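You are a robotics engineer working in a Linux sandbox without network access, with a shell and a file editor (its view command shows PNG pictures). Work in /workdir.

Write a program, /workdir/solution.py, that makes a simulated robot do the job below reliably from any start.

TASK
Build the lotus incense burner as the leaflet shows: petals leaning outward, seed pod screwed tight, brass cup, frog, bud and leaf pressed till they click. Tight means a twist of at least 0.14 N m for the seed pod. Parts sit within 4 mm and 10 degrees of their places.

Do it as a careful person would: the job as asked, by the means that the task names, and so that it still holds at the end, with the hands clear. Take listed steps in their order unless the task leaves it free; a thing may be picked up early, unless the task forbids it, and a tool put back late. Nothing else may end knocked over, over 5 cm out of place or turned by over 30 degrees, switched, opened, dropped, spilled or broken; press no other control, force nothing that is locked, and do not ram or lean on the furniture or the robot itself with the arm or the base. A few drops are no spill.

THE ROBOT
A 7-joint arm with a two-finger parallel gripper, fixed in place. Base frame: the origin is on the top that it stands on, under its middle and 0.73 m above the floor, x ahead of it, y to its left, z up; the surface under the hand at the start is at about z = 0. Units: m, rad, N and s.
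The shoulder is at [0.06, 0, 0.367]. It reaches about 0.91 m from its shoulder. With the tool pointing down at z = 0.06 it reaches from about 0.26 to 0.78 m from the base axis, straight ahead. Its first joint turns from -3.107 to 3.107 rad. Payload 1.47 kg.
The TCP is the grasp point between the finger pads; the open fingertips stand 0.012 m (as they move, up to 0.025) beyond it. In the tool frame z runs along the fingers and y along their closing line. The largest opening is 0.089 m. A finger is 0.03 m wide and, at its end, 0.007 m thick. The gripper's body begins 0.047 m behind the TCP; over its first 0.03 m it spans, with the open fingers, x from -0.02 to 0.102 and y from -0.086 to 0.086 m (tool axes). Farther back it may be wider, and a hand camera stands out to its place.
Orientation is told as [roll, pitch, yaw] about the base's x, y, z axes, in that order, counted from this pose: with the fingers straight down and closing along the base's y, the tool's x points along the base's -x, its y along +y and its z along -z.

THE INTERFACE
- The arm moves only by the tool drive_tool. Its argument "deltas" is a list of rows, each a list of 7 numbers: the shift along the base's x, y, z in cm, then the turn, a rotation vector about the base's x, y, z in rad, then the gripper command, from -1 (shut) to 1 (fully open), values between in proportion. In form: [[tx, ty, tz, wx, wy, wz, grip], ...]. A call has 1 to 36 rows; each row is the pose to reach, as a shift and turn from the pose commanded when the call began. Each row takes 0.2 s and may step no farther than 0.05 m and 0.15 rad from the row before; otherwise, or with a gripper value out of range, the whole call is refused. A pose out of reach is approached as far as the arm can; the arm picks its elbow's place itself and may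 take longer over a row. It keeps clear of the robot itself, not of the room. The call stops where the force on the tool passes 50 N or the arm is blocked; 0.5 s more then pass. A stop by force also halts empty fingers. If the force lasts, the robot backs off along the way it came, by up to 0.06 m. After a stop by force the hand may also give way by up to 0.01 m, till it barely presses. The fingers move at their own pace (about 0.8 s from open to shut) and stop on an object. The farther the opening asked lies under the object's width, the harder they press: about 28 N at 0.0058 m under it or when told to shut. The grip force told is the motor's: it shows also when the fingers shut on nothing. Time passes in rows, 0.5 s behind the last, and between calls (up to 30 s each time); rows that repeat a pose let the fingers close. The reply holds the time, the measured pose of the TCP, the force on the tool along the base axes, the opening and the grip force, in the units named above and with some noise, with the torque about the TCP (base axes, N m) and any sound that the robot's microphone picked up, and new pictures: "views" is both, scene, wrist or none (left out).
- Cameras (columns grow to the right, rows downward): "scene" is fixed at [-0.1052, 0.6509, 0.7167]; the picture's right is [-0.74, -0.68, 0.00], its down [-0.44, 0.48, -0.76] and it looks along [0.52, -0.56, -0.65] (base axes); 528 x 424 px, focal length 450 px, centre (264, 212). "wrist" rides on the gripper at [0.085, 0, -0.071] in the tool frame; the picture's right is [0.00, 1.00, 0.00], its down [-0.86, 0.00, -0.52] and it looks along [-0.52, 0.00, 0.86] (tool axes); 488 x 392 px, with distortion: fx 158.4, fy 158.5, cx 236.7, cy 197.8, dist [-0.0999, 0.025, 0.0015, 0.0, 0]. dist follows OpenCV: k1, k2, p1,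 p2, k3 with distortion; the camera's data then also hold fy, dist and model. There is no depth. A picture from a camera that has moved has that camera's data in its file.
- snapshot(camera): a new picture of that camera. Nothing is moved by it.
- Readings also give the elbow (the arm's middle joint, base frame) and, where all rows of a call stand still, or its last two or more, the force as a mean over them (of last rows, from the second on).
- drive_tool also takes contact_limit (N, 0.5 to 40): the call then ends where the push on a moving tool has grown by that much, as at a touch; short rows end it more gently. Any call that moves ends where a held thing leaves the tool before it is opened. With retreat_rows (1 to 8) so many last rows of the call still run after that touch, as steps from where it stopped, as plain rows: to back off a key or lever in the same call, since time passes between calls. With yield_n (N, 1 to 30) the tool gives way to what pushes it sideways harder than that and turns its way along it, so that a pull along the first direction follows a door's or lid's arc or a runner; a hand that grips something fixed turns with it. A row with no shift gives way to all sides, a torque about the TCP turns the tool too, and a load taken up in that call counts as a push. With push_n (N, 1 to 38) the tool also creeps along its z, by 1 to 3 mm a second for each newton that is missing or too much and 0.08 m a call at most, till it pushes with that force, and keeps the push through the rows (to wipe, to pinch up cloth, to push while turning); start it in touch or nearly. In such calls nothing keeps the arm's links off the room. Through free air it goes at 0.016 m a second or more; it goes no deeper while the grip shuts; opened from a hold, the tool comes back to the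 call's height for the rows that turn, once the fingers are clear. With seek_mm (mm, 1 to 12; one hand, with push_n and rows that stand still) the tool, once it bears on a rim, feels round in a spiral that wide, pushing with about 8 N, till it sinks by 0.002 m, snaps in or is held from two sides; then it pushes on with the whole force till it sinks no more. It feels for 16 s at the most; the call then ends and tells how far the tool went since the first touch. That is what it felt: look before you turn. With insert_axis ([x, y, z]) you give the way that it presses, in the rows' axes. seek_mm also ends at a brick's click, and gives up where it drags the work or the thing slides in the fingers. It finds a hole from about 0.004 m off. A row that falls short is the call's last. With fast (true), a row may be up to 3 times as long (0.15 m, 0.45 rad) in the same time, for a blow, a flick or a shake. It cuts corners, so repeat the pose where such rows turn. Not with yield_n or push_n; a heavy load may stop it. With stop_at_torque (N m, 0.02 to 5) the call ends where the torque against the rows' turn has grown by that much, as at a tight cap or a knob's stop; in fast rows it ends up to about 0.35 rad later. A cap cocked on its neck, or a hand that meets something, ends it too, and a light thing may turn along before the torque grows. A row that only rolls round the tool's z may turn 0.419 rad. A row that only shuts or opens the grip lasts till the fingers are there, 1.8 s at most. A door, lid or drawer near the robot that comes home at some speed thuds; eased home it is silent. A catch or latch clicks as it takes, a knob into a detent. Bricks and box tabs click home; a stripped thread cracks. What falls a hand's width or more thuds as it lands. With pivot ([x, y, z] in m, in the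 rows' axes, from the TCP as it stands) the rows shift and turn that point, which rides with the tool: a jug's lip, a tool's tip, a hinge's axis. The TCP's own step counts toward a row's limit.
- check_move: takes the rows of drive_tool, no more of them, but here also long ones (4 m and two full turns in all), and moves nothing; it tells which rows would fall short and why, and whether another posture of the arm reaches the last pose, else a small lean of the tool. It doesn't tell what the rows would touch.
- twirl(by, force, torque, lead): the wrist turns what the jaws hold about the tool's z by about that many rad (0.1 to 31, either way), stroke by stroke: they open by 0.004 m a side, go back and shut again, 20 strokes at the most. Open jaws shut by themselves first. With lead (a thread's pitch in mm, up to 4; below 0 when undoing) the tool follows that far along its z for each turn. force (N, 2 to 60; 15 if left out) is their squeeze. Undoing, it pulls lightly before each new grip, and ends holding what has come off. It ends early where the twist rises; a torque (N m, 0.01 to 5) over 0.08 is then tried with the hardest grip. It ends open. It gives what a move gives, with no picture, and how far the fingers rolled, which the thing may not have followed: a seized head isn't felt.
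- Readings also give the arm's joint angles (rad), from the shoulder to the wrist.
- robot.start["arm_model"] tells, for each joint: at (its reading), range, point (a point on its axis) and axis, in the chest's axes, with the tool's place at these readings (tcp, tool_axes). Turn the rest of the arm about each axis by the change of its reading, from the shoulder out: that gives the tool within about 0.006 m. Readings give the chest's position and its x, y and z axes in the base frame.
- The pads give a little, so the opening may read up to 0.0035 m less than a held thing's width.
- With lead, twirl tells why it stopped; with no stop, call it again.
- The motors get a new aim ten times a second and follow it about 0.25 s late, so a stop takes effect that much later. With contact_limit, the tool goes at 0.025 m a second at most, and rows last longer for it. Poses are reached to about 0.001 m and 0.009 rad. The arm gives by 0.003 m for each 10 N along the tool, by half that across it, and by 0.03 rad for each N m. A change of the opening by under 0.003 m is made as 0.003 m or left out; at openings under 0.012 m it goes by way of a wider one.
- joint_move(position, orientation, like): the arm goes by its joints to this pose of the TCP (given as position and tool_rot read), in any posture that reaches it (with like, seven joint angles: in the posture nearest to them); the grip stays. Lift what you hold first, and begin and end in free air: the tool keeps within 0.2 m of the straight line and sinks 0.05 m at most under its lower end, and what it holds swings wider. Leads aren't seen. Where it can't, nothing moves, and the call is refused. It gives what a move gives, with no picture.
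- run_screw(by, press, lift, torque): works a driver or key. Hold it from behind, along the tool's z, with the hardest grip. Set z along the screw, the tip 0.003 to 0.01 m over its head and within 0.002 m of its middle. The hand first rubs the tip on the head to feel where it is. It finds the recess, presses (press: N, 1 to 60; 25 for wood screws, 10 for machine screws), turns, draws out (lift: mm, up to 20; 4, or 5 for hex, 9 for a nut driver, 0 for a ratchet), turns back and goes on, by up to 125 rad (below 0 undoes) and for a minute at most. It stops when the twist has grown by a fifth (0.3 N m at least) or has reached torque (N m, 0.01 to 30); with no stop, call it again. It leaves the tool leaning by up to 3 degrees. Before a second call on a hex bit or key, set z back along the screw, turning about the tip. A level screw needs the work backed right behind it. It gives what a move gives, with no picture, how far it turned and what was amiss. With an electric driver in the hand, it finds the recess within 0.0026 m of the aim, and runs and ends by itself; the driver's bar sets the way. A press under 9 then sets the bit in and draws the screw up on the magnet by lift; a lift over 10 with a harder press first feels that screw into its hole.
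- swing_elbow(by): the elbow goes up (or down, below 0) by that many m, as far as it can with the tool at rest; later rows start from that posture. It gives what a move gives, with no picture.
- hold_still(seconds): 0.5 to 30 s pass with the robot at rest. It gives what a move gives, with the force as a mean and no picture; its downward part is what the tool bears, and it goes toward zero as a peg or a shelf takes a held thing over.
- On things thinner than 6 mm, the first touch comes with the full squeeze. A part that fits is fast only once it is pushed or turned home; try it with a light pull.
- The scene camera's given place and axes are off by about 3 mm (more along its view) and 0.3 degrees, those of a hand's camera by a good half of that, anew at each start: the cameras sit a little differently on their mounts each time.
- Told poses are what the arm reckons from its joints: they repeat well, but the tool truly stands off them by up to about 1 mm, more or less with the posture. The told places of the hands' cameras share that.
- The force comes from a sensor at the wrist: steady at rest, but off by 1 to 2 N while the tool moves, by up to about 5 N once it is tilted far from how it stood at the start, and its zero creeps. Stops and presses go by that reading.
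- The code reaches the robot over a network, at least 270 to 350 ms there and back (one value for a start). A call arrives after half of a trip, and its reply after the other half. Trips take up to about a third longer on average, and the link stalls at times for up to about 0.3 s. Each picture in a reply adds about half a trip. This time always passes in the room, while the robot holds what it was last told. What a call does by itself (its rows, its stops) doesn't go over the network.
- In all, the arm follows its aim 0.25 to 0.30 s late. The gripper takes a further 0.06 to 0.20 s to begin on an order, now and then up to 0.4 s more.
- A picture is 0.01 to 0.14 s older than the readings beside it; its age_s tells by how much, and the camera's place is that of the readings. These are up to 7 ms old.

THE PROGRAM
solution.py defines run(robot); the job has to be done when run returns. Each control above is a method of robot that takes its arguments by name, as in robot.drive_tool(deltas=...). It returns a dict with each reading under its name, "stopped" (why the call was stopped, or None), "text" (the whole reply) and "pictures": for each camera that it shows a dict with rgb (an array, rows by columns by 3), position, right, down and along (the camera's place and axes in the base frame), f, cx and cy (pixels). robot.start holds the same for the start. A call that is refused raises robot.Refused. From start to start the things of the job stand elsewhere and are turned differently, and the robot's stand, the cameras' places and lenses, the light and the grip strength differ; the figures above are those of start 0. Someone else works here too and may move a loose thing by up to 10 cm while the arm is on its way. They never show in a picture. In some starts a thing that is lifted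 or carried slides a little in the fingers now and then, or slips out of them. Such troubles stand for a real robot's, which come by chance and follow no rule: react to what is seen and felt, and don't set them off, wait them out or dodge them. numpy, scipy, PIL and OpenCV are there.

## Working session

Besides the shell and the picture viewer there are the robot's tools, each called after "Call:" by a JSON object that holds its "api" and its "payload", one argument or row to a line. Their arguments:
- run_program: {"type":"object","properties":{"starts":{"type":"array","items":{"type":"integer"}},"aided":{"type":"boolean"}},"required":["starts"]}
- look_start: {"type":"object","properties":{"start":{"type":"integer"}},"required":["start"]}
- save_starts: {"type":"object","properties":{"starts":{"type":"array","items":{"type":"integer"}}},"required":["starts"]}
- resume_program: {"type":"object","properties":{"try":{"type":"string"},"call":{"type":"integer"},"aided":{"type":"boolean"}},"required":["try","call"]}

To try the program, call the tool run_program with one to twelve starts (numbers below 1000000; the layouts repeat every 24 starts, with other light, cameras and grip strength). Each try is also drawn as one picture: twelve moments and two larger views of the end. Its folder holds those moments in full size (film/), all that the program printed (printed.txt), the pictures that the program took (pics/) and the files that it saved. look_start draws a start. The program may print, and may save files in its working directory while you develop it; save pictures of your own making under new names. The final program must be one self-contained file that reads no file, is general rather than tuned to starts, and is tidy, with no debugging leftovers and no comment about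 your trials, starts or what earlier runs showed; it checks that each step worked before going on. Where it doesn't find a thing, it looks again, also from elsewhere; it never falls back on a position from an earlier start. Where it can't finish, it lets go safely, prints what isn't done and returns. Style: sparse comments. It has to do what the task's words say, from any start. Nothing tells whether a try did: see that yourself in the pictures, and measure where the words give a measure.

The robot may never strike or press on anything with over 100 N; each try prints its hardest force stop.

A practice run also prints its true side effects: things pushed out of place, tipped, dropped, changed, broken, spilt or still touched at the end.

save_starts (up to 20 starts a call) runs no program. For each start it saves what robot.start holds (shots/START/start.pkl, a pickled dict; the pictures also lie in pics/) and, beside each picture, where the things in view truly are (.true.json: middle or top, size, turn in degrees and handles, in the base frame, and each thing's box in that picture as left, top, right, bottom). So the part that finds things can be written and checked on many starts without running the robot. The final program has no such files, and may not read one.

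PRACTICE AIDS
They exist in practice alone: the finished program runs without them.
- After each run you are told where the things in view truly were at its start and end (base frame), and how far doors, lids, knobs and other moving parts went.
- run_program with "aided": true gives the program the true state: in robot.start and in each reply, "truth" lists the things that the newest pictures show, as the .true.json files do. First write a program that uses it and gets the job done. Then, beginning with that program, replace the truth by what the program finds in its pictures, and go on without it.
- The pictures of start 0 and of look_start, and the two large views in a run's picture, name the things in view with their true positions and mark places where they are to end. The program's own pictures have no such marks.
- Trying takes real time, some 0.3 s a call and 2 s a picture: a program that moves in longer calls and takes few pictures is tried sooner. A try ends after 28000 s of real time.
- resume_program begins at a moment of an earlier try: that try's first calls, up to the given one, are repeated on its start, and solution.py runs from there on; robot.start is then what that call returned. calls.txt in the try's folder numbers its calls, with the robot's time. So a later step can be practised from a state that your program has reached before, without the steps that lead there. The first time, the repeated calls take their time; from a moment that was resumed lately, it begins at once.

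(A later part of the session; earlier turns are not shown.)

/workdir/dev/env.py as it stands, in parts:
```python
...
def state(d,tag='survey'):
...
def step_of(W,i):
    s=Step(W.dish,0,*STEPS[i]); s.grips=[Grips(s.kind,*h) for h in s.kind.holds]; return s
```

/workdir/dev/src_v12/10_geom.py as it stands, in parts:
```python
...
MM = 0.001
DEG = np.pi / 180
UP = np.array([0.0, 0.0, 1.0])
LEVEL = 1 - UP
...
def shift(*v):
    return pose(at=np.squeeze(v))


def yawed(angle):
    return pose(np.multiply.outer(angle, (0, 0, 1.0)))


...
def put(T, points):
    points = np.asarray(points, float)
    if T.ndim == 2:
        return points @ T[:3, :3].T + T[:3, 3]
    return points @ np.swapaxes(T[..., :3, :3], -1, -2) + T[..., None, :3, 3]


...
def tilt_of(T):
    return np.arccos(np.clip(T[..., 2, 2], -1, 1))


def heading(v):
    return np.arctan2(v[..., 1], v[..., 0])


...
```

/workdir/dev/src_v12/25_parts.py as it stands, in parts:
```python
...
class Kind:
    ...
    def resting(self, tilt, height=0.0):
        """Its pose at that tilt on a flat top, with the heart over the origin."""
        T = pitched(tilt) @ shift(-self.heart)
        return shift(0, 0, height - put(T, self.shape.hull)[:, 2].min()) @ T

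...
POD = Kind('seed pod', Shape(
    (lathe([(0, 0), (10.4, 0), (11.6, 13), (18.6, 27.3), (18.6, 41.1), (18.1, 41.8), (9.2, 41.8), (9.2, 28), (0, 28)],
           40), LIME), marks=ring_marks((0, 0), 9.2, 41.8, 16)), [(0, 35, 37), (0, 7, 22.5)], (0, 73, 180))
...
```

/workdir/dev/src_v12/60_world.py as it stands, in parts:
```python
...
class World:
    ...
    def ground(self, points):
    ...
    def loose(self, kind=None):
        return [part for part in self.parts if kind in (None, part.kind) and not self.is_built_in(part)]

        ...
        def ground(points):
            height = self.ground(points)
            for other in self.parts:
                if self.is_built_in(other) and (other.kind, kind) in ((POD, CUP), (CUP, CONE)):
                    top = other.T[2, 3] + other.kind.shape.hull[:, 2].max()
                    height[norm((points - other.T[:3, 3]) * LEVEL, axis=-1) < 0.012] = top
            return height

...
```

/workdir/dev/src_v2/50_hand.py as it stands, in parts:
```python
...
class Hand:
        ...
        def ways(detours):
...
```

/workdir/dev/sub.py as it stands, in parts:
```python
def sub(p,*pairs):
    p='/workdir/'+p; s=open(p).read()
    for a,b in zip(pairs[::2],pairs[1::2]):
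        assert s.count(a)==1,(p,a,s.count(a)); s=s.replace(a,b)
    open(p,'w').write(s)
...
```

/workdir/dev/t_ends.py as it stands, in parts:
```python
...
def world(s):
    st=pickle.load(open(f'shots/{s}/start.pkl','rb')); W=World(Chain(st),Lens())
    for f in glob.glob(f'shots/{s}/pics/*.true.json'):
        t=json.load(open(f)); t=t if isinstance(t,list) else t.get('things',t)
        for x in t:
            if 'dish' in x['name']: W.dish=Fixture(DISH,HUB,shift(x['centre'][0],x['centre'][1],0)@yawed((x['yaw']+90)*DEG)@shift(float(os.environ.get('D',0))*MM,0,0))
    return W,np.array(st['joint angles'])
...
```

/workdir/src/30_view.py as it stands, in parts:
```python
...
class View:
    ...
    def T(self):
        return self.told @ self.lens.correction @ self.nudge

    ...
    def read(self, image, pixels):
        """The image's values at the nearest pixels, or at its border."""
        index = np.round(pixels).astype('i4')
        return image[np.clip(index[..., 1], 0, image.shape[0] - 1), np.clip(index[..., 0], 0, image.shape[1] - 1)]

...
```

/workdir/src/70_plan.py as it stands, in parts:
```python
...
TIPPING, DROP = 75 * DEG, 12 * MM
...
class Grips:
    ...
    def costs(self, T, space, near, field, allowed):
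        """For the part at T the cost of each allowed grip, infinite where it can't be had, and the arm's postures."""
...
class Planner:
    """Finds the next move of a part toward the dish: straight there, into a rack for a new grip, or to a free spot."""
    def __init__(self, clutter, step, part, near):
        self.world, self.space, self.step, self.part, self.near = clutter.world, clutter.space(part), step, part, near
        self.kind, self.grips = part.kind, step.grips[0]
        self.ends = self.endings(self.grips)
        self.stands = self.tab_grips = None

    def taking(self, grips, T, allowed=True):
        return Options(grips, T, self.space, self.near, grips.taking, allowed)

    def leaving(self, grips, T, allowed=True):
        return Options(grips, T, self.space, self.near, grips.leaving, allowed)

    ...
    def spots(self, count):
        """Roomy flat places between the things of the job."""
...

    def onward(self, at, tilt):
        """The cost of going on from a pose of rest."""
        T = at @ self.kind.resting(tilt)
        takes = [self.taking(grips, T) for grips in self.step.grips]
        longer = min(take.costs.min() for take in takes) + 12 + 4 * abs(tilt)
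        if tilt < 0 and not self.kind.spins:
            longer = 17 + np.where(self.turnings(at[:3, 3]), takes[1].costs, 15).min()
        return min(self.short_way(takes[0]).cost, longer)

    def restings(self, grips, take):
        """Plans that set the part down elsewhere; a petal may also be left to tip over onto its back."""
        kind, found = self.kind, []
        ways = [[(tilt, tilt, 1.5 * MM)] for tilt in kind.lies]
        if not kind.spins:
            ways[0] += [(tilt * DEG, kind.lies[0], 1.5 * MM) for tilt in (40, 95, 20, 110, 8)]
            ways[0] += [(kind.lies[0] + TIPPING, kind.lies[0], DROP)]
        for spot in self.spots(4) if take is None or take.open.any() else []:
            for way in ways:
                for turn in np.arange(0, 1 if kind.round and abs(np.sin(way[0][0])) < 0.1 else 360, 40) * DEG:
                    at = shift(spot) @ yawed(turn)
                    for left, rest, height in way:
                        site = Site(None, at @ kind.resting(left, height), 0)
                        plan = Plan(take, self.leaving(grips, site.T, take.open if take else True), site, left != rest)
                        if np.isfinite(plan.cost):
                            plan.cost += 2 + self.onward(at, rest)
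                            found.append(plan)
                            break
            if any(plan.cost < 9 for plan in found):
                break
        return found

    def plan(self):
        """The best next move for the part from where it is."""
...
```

```bash
cd /workdir && cat src/25_parts.py | head -150; cat dev/env.py; ls runs/043_start129 | head -30
```

```text
# ---------------------------------------------------------------- the parts

TOP, WOOD, GLAZE, KHAKI, WHITE, PINK, PALE, BRASS, LIME, MOSS, GREEN, BROWN, TEAK, YELLOW = range(14)
# Hue and its tolerance in degrees, range of saturation, range of brightness; all against the table top.
PAINTS = {TOP: (0, 90, 0, 0.05, -0.5, 0.25), WOOD: (-63, 5, 0.17, 0.33, -0.5, 0.5),
          GLAZE: (-157, 9, 0.2, 0.6, -0.7, 0.5), KHAKI: (-80, 3, 0.17, 0.45, -0.7, 0.6),
          WHITE: (90, 90, 0, 0.12, 0.36, 2), PINK: (23, 14, 0.2, 0.9, -0.8, 2), PALE: (40, 55, 0.08, 0.7, -0.5, 2),
          BRASS: (-72, 8, 0.42, 2, -1.7, 1), LIME: (-95, 4, 0.35, 2, -0.9, 0.8),
          MOSS: (-113, 6, 0.22, 0.5, -0.9, 0.5), GREEN: (-122, 6, 0.45, 1.2, -0.9, 0.6),
          BROWN: (-23, 10, 0.11, 0.36, -2, -0.4), TEAK: (-48, 14, 0.08, 0.45, -1.2, 0.3),
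          YELLOW: (-72, 8, 0.42, 2, 0.1, 1)}
RACK_TOP = 20 * MM
TAB = 13 * MM
PINK_SEATS = yawed((180 + 72 * np.arange(5)) * DEG) @ shift(25.5 * MM, 0, 41 * MM)
WHITE_SEATS = yawed(72 * np.arange(5) * DEG) @ shift(46 * MM, 0, 27 * MM)
GREEN_SOCKET, PINK_SOCKET, PEG = (76.05, 55.25), (76.05, -55.25), (-88, 0)


def ring_marks(at, radius, z, count):
    outward = polar(np.arange(count) * 2 * np.pi / count)
    return list(np.stack([(outward * radius + (*at, z)) * MM, -outward], 1))


def slot_marks(seats, width):
    edge = [((s * 3, u * width, 0), (-s, 0, 0)) for s in (1, -1) for u in np.linspace(-0.33, 0.33, 5)]
    edge += [((u, s * width / 2, 0), (0, -s, 0)) for s in (1, -1) for u in (-0.8, 0.8)]
    return [(put(T, np.multiply(at, MM)), T[:3, :3] @ out) for T in seats for at, out in edge]


def socket(at):
    return lathe([(11.5, 13), (9.8, 24.5), (9.3, 25), (0, 25)], 24, at=at)


HUB = Shape((lathe([(57.1, 14), (57.1, 25.5), (56.6, 26.5), (55.6, 27), (35, 27), (35, 39.5), (34.5, 40.5),
                    (33.5, 41), (3.8, 41), (3.8, 55), (0, 55)], 96), KHAKI),
            (socket(GREEN_SOCKET), GREEN), (socket(PINK_SOCKET), PINK),
            (lathe([(2.9, 10), (2.9, 20), (0, 20)], 12, at=PEG), BRASS),
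            marks=slot_marks(PINK_SEATS, 12) + slot_marks(WHITE_SEATS, 16)
            + ring_marks(GREEN_SOCKET, 3.8, 25, 8) + ring_marks(PINK_SOCKET, 3.8, 25, 8), lowest=16.5 * MM)
DISH = Shape((lathe([(116, 0), (120, 14), (114, 15), (100, 11), (58, 10)], 120, 4), GLAZE),
             *zip(HUB.meshes, HUB.paints))
PINK_SLOTS = pose(at=np.array([(-75, -68, 20), (-75, 0, 20), (-75, 68, 20), (-5, -34, 20), (-5, 34, 20)]) * MM)
WHITE_SLOTS = pose(at=np.array([(-75, -74, 20), (-75, 0, 20), (-75, 74, 20), (0, -37, 20), (0, 37, 20)]) * MM)
PINK_HOLE, WHITE_HOLE = (75, -50), (80, 70)
PINK_RACK, WHITE_RACK = (Shape((slab(210, 220, 0, 20, (70, 70, 4)), WOOD), lowest=15 * MM,
                               marks=slot_marks(slots, width) + ring_marks(hole, 3.8, 20, 8))
                         for slots, width, hole in ((PINK_SLOTS, 12, PINK_HOLE), (WHITE_SLOTS, 16, WHITE_HOLE)))
PLATE = Shape((slab(280, 350, 0, 100) + (0, 0.04, 0), TOP))
LEAFLET = Shape((put(pitched(28.5 * DEG), slab(3, 420, 0, 301, (1, 50, 40))), WHITE))


class Kind:
    """A sort of part. Its z points up in the finished burner.

    holds are (x, z, width across y) of the places to grip it: the first to fit it, the second only to turn it over.
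    lies are the tilts at which it rests; stem is how deep it stands in a rack.
    """

    def __init__(self, name, shape, holds, lies, stem=0.0, spins=True, round=True):
        self.name, self.shape, self.spins, self.round = name, shape, spins, round and spins
        self.holds = [(np.array([x, 0, z]) * MM, width * MM) for x, z, width in holds]
        self.hold, self.stem, self.lies = self.holds[0][0], stem * MM, np.multiply(lies, DEG)
        self.heart = shape.meshes[0].reshape(-1, 3).mean(0)

    def resting(self, tilt, height=0.0):
        """Its pose at that tilt on a flat top, with the heart over the origin."""
        T = pitched(tilt) @ shift(-self.heart)
        return shift(0, 0, height - put(T, self.shape.hull)[:, 2].min()) @ T

    def rests(self, height):
        """Its poses at rest at that height, the commonest first; a stem or tab may stand in a hole."""
        standing = [self.resting(0, height - self.stem)] if self.stem and height else []
        return standing + [self.resting(tilt, height) for tilt in self.lies]


PINK_PETAL = Kind('pink petal', Shape(
    (blade(22.5, (-1.6, 53.1), (-0.3, 0.9, 2.5, 3.7, 3.4, 1.5, -0.4, -1.7), (5.7, 9.7, 14.6, 17.4, 15, 9.3, 4.4, 1.2),
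           (0.4, 1.4, 3.5, 4.9, 3.4, 1.1, 0.2, 0), (4.9, 4.8, 4.7, 4.5, 4.2, 3.9, 3.6, 1.7)), PINK),
    (slab(5.7, 11.75, -13, 0.4), KHAKI), tint=(PALE, -5, 22)),
    [(6.8, 19, 34), (0, -8.5, 11.7)], (69, -113), 12.4, spins=False)
WHITE_PETAL = Kind('white petal', Shape(
    (blade(39, (-2.1, 58.4), (0.1, 1.5, 3.8, 6.1, 6.5, 4.7, 2.3, 0.5), (7.2, 12.3, 18.2, 22.8, 21.8, 14.2, 6.7, 1.5),
           (0.5, 1.9, 4.8, 7.9, 6.2, 1.7, 0.2, 0), (4.9, 4.9, 4.8, 4.7, 4.5, 4.3, 4.2, 2.1)), WHITE),
    (slab(5.8, 15.7, -13, 0.5), KHAKI), tint=(PALE, 40, 50)),
    [(15.5, 21.3, 45.5), (0, -8.5, 15.7)], (51.5, -128), 12.4, spins=False)
POD = Kind('seed pod', Shape(
    (lathe([(0, 0), (10.4, 0), (11.6, 13), (18.6, 27.3), (18.6, 41.1), (18.1, 41.8), (9.2, 41.8), (9.2, 28), (0, 28)],
           40), LIME), marks=ring_marks((0, 0), 9.2, 41.8, 16)), [(0, 35, 37), (0, 7, 22.5)], (0, 73, 180))
CUP = Kind('brass cup', Shape(
    (lathe([(0, 0), (7.6, 0), (8, 0.6), (8.4, 16.5), (9.1, 17.5), (9.1, 18.6), (8.8, 19), (7, 19), (7, 11.5),
            (0, 11.5)], step=1.5), BRASS),
    marks=ring_marks((0, 0), 7, 19, 14)), [(0, 15, 18), (0, 4, 17.5)], (0, 90, 180))
CONE = Kind('incense cone', Shape(
    (lathe([(0, 0), (6.2, 0), (5.9, 18.6), (3.3, 26.9), (1, 33.5), (0, 34)], 24, 1.5), BROWN)), [(0, 16, 12)], (0, 90))
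FROG = Kind('frog', Shape(
    (lathe([(0, 0), (15.8, 0), (16.9, 1.8), (16.9, 10.8), (15.4, 12.4), (0, 12.7)], 40), MOSS),
    (egg((-1.7, 0, 24.1), (13, 7, 5.2), -18), MOSS), (egg((6.1, 0, 29.7), (7.8, 3.4, 3), -9), MOSS),
    *[(egg((x, side * y, z), radii, pitch), MOSS) for side in (1, -1) for x, y, z, radii, pitch in
      ((7.4, 3.7, 32.3, 0.9, 0), (-6.9, 9.9, 20.8, (6.7, 0.8, 0.8), -55), (6.1, 7.3, 19.7, (1.7, 1.9, 7), -13))]),
    [(0, 8.3, 33.8)], (0, 100, -100), round=False)
BUD = Kind('bud', Shape(
    (lathe([(0, 87.5), (7.7, 88.2), (11.9, 92.8), (13.1, 99.5), (12, 105.9), (8.8, 114.1), (1.4, 123), (0, 123.2)]),
     PINK), (lathe([(0, 0), (2.3, 0), (3, 87.5)], 16, 2.5), BRASS)), [(0, 99, 26), (0, 55, 5.6)], (84,), 17)
LEAF = Kind('leaf', Shape(
    (lathe([(0, 74.6), (3.7, 74.6), (22.4, 79.6), (26.9, 83), (27.2, 88), (26.5, 91), (0, 90)], 48), GREEN),
    (lathe([(0, 0), (2.7, 0), (3.1, 9), (3.7, 74.6)], 16, 2.5), BRASS)),
    [(0, 86, 54), (0, 45, 6.8)], (74, 180), 17)
CUP_REVERSED = about(CUP.shape.centre, (np.pi, 0, 0))
RACK_PLACES = {PINK_RACK: (PINK_PETAL, PINK_SLOTS, PINK_HOLE), WHITE_RACK: (WHITE_PETAL, WHITE_SLOTS, WHITE_HOLE)}

import glob,os,sys
os.chdir('/workdir')
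exec(compile(''.join(open(f).read() for f in sorted(glob.glob('src/*.py')))+open('dev/dbg.py').read(),'src','exec'))
def grid(ims,c):
    ims=list(ims)
    while len(ims)%c: ims.append(np.zeros_like(ims[0]))
    return np.vstack([np.hstack(ims[i:i+c]) for i in range(0,len(ims),c)])
def show(ims,c,name='a'): cv2.imwrite(f'view/{name}.png',grid(ims,c)[:,:,::-1])
RUNS=sorted(glob.glob('runs/01[23]_start*'))
def dataset(d):
    lens=Lens(); recs=[load(f) for f in sorted(glob.glob(d+'/[0-9]*.rec'))]
    V=[View(r['pictures']['wrist'],lens,r['grip_width']) for r in recs]
    sv=[v for v,r in zip(V,recs) if 'target' not in r]; lens.light=table_colour(sv)
    near={}
    for v,r in zip(V,recs):
        if 'target' in r: near.setdefault((r['target']['name'],tuple(r['target']['centre'])),(r['target'],[]))[1].append(v)
    return lens,sv,list(near.values()),pickle.load(open(d+'/truth.pkl','rb'))
def truth_poses(t):
    K=KINDS[t['name']]; c=np.array(t['centre']); S=K.shape
    if 'petal' in t['name']: Rs=[yawed(t['yaw']*DEG)@pitched(t['tilt']*DEG)] if t['tilt']<100 else [yawed((t['yaw']+a)*DEG)@pitched(-t['tilt']*DEG) for a in range(0,360,10)]
    elif K is FROG: Rs=[yawed((t['yaw']-90)*DEG)]
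    else: Rs=[yawed(a*DEG)@pitched(t['tilt']*DEG) for a in (range(0,360,10) if t['tilt']>10 else [0])]
    return K,[shift(c)@R@shift(-S.centre) for R in Rs]
BYNAME={K.name:K for K in KINDS.values()}
def heightmap(W,pts,k=400):
    im=np.zeros((int(.9*k),int(1.5*k),3),'u1'); F=inv(shift(W.dish.T[:3,3])@yawed(heading(W.wall[:3,0])))
    def px(p): q=put(F,p); return np.c_[(.75-q[:,1])*k,(.45-q[:,0])*k].astype(int)
    pts=pts[np.argsort(pts[:,2])]
    cols=cv2.applyColorMap(np.clip(pts[:,2:]/.17*255,0,255).astype('u1'),cv2.COLORMAP_JET)[:,0,::-1]
    for p,c in zip(px(pts),cols): cv2.circle(im,tuple(map(int,p)),2,tuple(map(int,c)),-1)
    for sh,T in W.covers()+[(f.shape,f.T) for f in [W.dish,*W.racks]]+[(LEAFLET,W.leaflet),(PLATE,np.eye(4))]:
        cv2.polylines(im,[cv2.convexHull(px(put(T,sh.hull)).astype('i4'))],True,(255,255,255))
    cv2.circle(im,tuple(map(int,px(W.chain.foot[None])[0])),int(.066*k),(255,0,255))
    return im
def state(d,tag='survey'):
    s=pickle.load(open(f'{d}/{tag}.state','rb')); lens=Lens(); lens.light,lens.correction=s['light'],s['corr']
    W=World(Chain(load(d+'/start.rec')),lens); W.dish=Fixture(DISH,HUB,s['dish']); W.leaflet,W.wall=s['leaflet'],s['wall']; lens.board=W.leaflet@pitched(28.5*DEG)
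    W.racks=[Fixture(*[PINK_RACK if p else WHITE_RACK]*2,T) for p,T in s['racks']]
    for n,T,seat in s['parts']:
        p=Part(BYNAME[n],T,.8,.8); W.parts.append(p)
        if seat is not False: p.site=Site(W.dish,seat,0)
    W.haunts=s.get('haunts') or [p.heart for p in W.parts if p.kind is not CUP]
    K=Clutter(W); K.points=s['clutter'].astype(float); W.q=s['q']
    return W,K
def view(d,n,lens):
    r=load(f'{d}/{int(n):03d}.rec'); v=View(r['pictures']['wrist'],lens,r['grip_width']); v.r=r
    v.tool=frame(Rotation.from_euler('xyz',r['tool_rot']).as_matrix()@TOOL_DOWN,r['position']); return v
def surveyed(d):
    """World, survey views and true hearts of any run with a survey"""
    if os.path.exists(d+'/survey.state'):
        W,K=state(d); n=int(sorted(glob.glob(d+'/[0-9]*.state')+['z/015.x'])[0].split('/')[-1][:3])-2
        return W,[view(d,i,W.lens) for i in range(n)],{p.kind:p.heart for p in W.parts[::-1]}
    lens,V,near,truth=dataset(d); w=pickle.load(open(d+'/world.pkl','rb')); lens.correction=w[4]
    W=World(Chain(load(d+'/start.rec')),lens); W.dish=Fixture(DISH,HUB,w[0]); W.leaflet,W.wall=w[2],w[3]; lens.board=W.leaflet@pitched(28.5*DEG)
    W.racks=[Fixture(*[PINK_RACK if put(inv(W.leaflet),T[:3,3])[1]<0 else WHITE_RACK]*2,T) for T in w[1]]
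    W.parts=[Part(BYNAME[x[0]],x[1],.8,.8) for x in w[5]]
    W.haunts=[p.heart for p in W.parts if p.kind is not CUP]
    return W,V,{KINDS[t['name']]:np.array(t['centre']) for t in truth if t['name'] in KINDS}
def step_of(W,i):
    s=Step(W.dish,0,*STEPS[i]); s.grips=[Grips(s.kind,*h) for h in s.kind.holds]; return s
000.rec
001.rec
002.rec
003.rec
004.rec
005.rec
006.rec
007.rec
008.rec
009.rec
010.rec
011.rec
012.rec
013.rec
014.rec
015.rec
016.rec
016.state
017.rec
018.rec
019.rec
020.rec
021.rec
022.rec
023.rec
024.rec
025.rec
025.state
026.rec
027.rec
```

View /workdir/runs/043_start129/film.png

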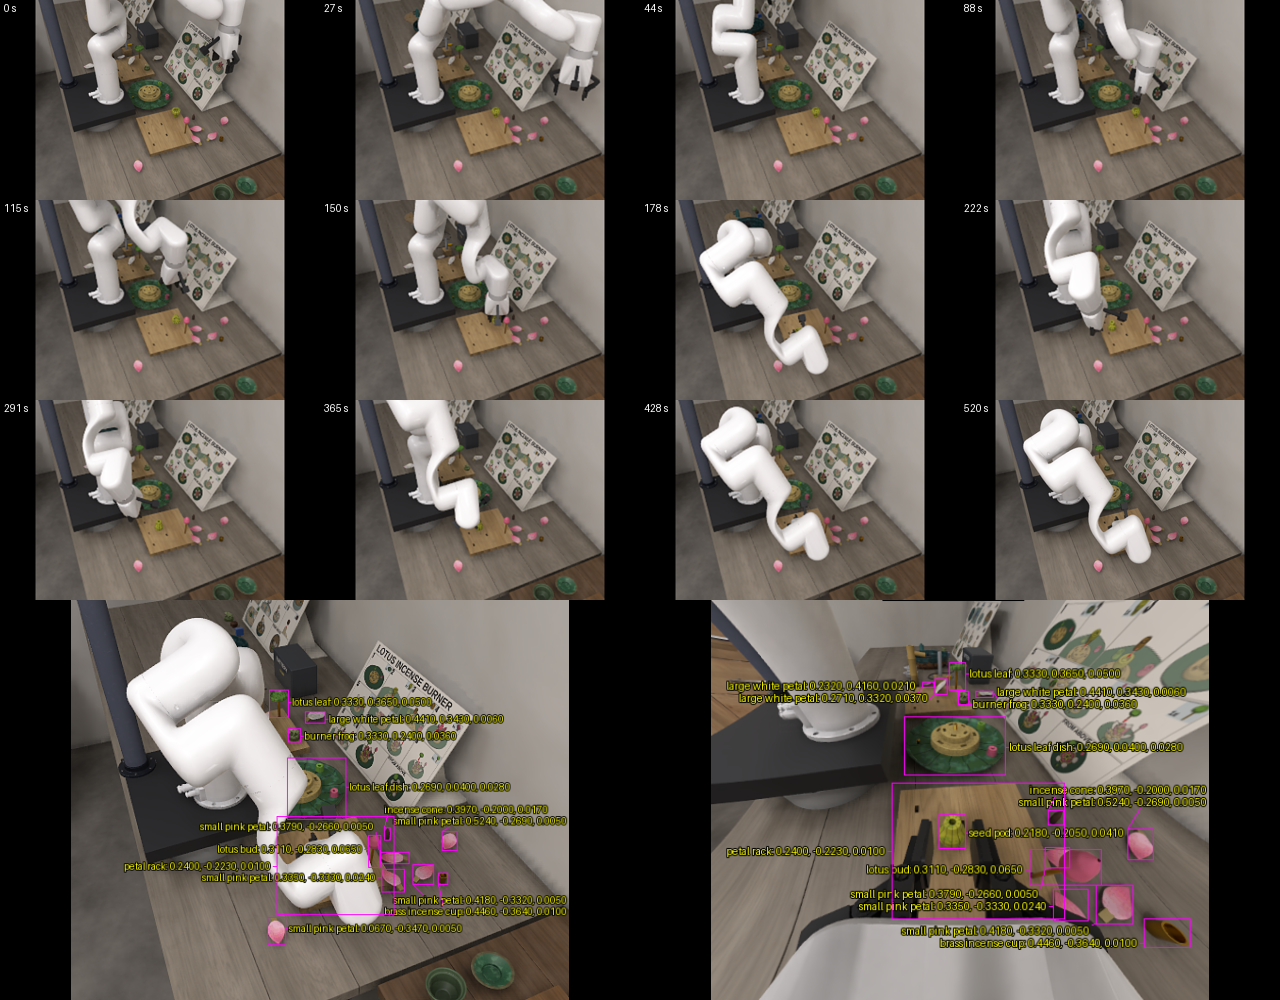

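```bash
cd /workdir && export OMP_NUM_THREADS=1 && ls runs/043_start129/*.state && cat > dev/t_pod.py <<'E'
exec(open('dev/env.py').read())
import time
W,K=state('runs/043_start129','049'); st=step_of(W,0)
part=W.loose(POD)[0]; P=Planner(K,st,part,W.q)
print(np.round(part.T,3))
for gi,g in enumerate(st.grips):
    take=P.taking(g,part.T); n=len(g.turns)//g.spins
    print('grips',gi,'fits leans',sorted(set(np.round(g.lean[:n][g.fits[:n].any(1)]/DEG))))
    print(' take leans',sorted(set(np.round(g.lean[:n][take.open.any(1)]/DEG))), take.costs.min())
    t=time.time()
    for p in P.restings(g,take): print('  ',round(p.cost,1),np.round(p.site.T[:3,3]*1000),round(tilt_of(p.site.T)/DEG))
    print(time.time()-t)
print(P.spots(4))
E
timeout 300 python dev/t_pod.py
```

```text
runs/043_start129/016.state
runs/043_start129/025.state
runs/043_start129/034.state
runs/043_start129/040.state
runs/043_start129/049.state
runs/043_start129/058.state
runs/043_start129/067.state
runs/043_start129/076.state
runs/043_start129/survey.state
[[-0.18  0.98  0.01  0.22]
 [ 0.98  0.18 -0.01 -0.21]
 [-0.01  0.   -1.    0.06]
 [ 0.    0.    0.    1.  ]]
grips 0 fits leans [np.float64(0.0), np.float64(7.0), np.float64(15.0), np.float64(22.0), np.float64(30.0), np.float64(38.0), np.float64(45.0), np.float64(52.0), np.float64(60.0), np.float64(68.0), np.float64(75.0), np.float64(82.0), np.float64(90.0), np.float64(98.0), np.float64(105.0), np.float64(112.0), np.float64(120.0), np.float64(128.0), np.float64(135.0), np.float64(142.0), np.float64(150.0), np.float64(158.0), np.float64(165.0), np.float64(172.0), np.float64(180.0)]
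 take leans [np.float64(150.0), np.float64(158.0), np.float64(165.0), np.float64(172.0), np.float64(180.0)] 1.874621585252666
   32.6 [ 188. -280.   63.] 180
   32.7 [ 293. -160.   63.] 180
   32.8 [ 218. -205.   63.] 180
   33.2 [188. 335.  63.] 180
4.708162069320679
grips 1 fits leans [np.float64(90.0), np.float64(112.0), np.float64(128.0), np.float64(135.0), np.float64(142.0), np.float64(150.0), np.float64(158.0), np.float64(165.0), np.float64(172.0), np.float64(180.0)]
 take leans [np.float64(112.0), np.float64(128.0), np.float64(135.0), np.float64(142.0), np.float64(150.0), np.float64(158.0), np.float64(165.0), np.float64(172.0), np.float64(180.0)] 1.4342007012607574
   31.6 [ 188. -280.   63.] 180
   31.8 [ 293. -160.   63.] 180
   31.7 [ 218. -205.   63.] 180
   32.5 [188. 335.  63.] 180
5.855129241943359
[array([ 0.19, -0.28,  0.02]), array([ 0.29, -0.16,  0.02]), array([ 0.22, -0.21,  0.02]), array([0.19, 0.33, 0.02])]
```

```bash
cd /workdir && export OMP_NUM_THREADS=1 && python - <<'E'
exec(open('dev/sub.py').read())
sub('src/70_plan.py','''        """Plans that set the part down elsewhere; a petal may also be left to tip over onto its back."""''',
'''        """Plans that set the part down elsewhere; it may also be left leaning, to tip over into the pose wanted."""''',
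'''            ways[0] += [(kind.lies[0] + TIPPING, kind.lies[0], DROP)]
''','''            ways[0] += [(kind.lies[0] + TIPPING, kind.lies[0], DROP)]
        elif kind is POD:
            ways[1] += [(tilt * DEG, kind.lies[1], 1.5 * MM) for tilt in (95, 112)]
''')
E
cat > dev/t_chain.py <<'E'
exec(open('dev/env.py').read())
import time
for d in sys.argv[1:]:
  W,K=state(d,'survey')
  for i in (0,1,4,5,6,7):
    st=step_of(W,i); kind=st.kind
    if not W.loose(kind): continue
    part=W.loose(kind)[0]; T0=part.T
    for tilt in kind.lies:
        if tilt==0: continue
        part.T=T0; part.site=None
        spot=Planner(K,st,part,W.q).spots(2)[-1]
        part.T=shift(spot)@yawed(1.0)@kind.resting(tilt); out=[]
        for n in range(4):
            p=Planner(K,st,part,W.q).plan()
            if p is None: out.append('none'); break
            where='spot' if p.site.fixture is None else 'dish' if p.site.fixture is W.dish else 'rack'
            t=tilt_of(p.site.T); out.append(f'{where} t{t/DEG:.0f} c{p.cost:.0f} lean {180-tilt_of(p.take[0])/DEG:.0f}>{180-tilt_of(p.leave[0])/DEG:.0f}')
            if where=='dish': break
            part.T=p.site.T
            if kind is POD and 1.5<t<2.2: part.T=shift(put(part.T,kind.heart)*LEVEL+W.ground(part.T[None,:3,3])[0]*UP)@yawed(heading(part.T[:3,2]))@kind.resting(kind.lies[1])
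        print(d[-3:],kind.name,round(tilt/DEG),out,flush=True)
    part.T=T0
E
(timeout 500 python dev/t_chain.py runs/043_start129 > /tmp/c1.txt 2>&1 &) ; timeout 500 python dev/t_chain.py runs/043_start133; cat /tmp/c1.txt
```

```text
133 seed pod 73 ['spot t0 c4 lean 21>52', 'dish t0 c0 lean 8>8']
133 seed pod 180 ['spot t95 c9 lean 52>37', 'dish t0 c2 lean 66>8']
133 brass cup 90 ['spot t0 c7 lean 22>67', 'dish t0 c0 lean 8>8']
133 brass cup 180 ['spot t90 c12 lean 75>15', 'dish t0 c4 lean 67>23']
133 frog 100 ['spot t100 c24 lean 10>10', 'spot t0 c9 lean 40>60', 'dish t0 c2 lean 22>23']
133 frog -100 ['spot t100 c24 lean 5>5', 'spot t100 c24 lean 20>20', 'spot t100 c24 lean 32>32', 'spot t100 c24 lean 38>38']
129 seed pod 73 ['dish t0 c1 lean 66>8']
129 seed pod 180 ['spot t95 c8 lean 52>37', 'dish t0 c1 lean 66>8']
129 brass cup 90 ['spot t90 c7 lean 8>8', 'dish t0 c2 lean 67>23']
129 brass cup 180 ['spot t90 c10 lean 30>60', 'dish t0 c4 lean 75>15']
129 frog 100 ['spot t0 c7 lean 33>67', 'dish t0 c0 lean 15>15']
129 frog -100 ['spot t0 c6 lean 48>52', 'dish t0 c0 lean 15>15']
129 bud 84 ['dish t0 c3 lean 39>45']
129 leaf 74 ['dish t0 c1 lean 34>45']
129 leaf 180 ['spot t74 c8 lean 45>64', 'dish t0 c1 lean 52>23']
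129 incense cone 90 ['spot t0 c9 lean 15>75', 'dish t0 c0 lean 22>23']Traceback (most recent call last):
  File "/workdir/dev/t_chain.py", line 12, in <module>
    spot=Planner(K,st,part,W.q).spots(2)[-1]
         ~~~~~~~~~~~~~~~~~~~~~~~~~~~~~~~^^^^
IndexError: list index out of range
```

```bash
cd /workdir && export OMP_NUM_THREADS=1 && python - <<'E'
exec(open('dev/sub.py').read())
sub('src/70_plan.py','''        self.stands = self.tab_grips = None
''','''        self.stands = self.tab_grips = self.upright_costs = None
''','''    def onward(self, at, tilt):
''','''    def rightings(self, spot):
        """The cost, in each grip, of standing a round-footed part up on a free spot."""
        if self.upright_costs is None:
            turns = np.arange(0, 1 if self.kind.round else 360, 40) * DEG
            poses = shift(spot) @ yawed(turns) @ self.kind.resting(0, 1.5 * MM)
            self.upright_costs = np.min([self.leaving(self.grips, T).costs for T in poses], 0) + self.grips.cost
        return self.upright_costs

    def onward(self, at, tilt):
''','''takes[1].costs, 15).min()
''','''takes[1].costs, 15).min()
        elif tilt and self.kind.lies[0] == 0:
            longer = min(longer + self.world.random.uniform(0, 2), 8 + (takes[0].costs + self.rightings(at[:3, 3])).min())
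''')
sub('dev/t_chain.py',"spot=Planner(K,st,part,W.q).spots(2)[-1]","spot=(Planner(K,st,part,W.q).spots(2) or [None])[-1]\n        if spot is None: continue","for i in (0,1,4,5,6,7)","for i in (0,1,4,7)","p=Planner(K,st,part,W.q).plan()","t0=time.time(); p=Planner(K,st,part,W.q).plan(); out.append(f'{time.time()-t0:.0f}s')")
E
python dev/lint.py | grep -v "unused local"
(timeout 300 python dev/t_chain.py runs/043_start96 > /tmp/c1.txt 2>&1 &) ; timeout 300 python dev/t_chain.py runs/043_start133; cat /tmp/c1.txt
```

```text
used once []
stored only set()
self-attrs never stored {'LOW', 'STEP', 'FAR', 'HIGH'}
long lines 1
133 seed pod 73 ['7s', 'spot t0 c4 lean 21>52', '1s', 'dish t0 c0 lean 8>8']
133 seed pod 180 ['26s', 'spot t95 c9 lean 52>37', '0s', 'dish t0 c2 lean 66>8']
133 brass cup 90 ['6s', 'spot t0 c7 lean 22>67', '1s', 'dish t0 c0 lean 8>8']
133 brass cup 180 ['19s', 'spot t90 c12 lean 75>15', '0s', 'dish t0 c4 lean 67>23']
133 frog 100 ['29s', 'spot t100 c17 lean 10>10', '17s', 'spot t0 c7 lean 48>52', '1s', 'dish t0 c1 lean 22>23']
133 frog -100 ['29s', 'spot t100 c16 lean 20>20', '15s', 'spot t0 c7 lean 48>52', '1s', 'dish t0 c2 lean 23>23']
133 incense cone 90 ['5s', 'spot t0 c9 lean 15>75', '1s', 'dish t0 c0 lean 8>8']
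t96 seed pod 73 ['8s', 'spot t0 c3 lean 21>52', '1s', 'dish t0 c-0 lean 8>8']
t96 seed pod 180 ['12s', 'spot t95 c8 lean 68>17', '0s', 'dish t0 c1 lean 66>8']
t96 brass cup 90 ['6s', 'spot t0 c7 lean 15>75', '1s', 'dish t0 c0 lean 15>15']
t96 brass cup 180 ['19s', 'spot t90 c10 lean 68>23', '1s', 'dish t0 c2 lean 67>23']
t96 frog 100 ['14s', 'spot t0 c7 lean 25>75', '1s', 'dish t0 c1 lean 22>23']
t96 frog -100 ['17s', 'spot t0 c9 lean 33>67', '1s', 'dish t0 c1 lean 30>30']
t96 incense cone 90 ['3s', 'spot t0 c7 lean 15>75', '1s', 'dish t0 c0 lean 15>15']
```

```bash
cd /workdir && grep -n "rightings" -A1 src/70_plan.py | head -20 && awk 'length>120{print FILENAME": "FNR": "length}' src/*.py
```

```text
210:    def rightings(self, spot):
211-        """The cost, in each grip, of standing a round-footed part up on a free spot."""
--
226:            longer = min(longer + self.world.random.uniform(0, 2), 8 + (takes[0].costs + self.rightings(at[:3, 3])).min())
227-        return min(self.short_way(takes[0]).cost, longer)
src/70_plan.py: 226: 122
```

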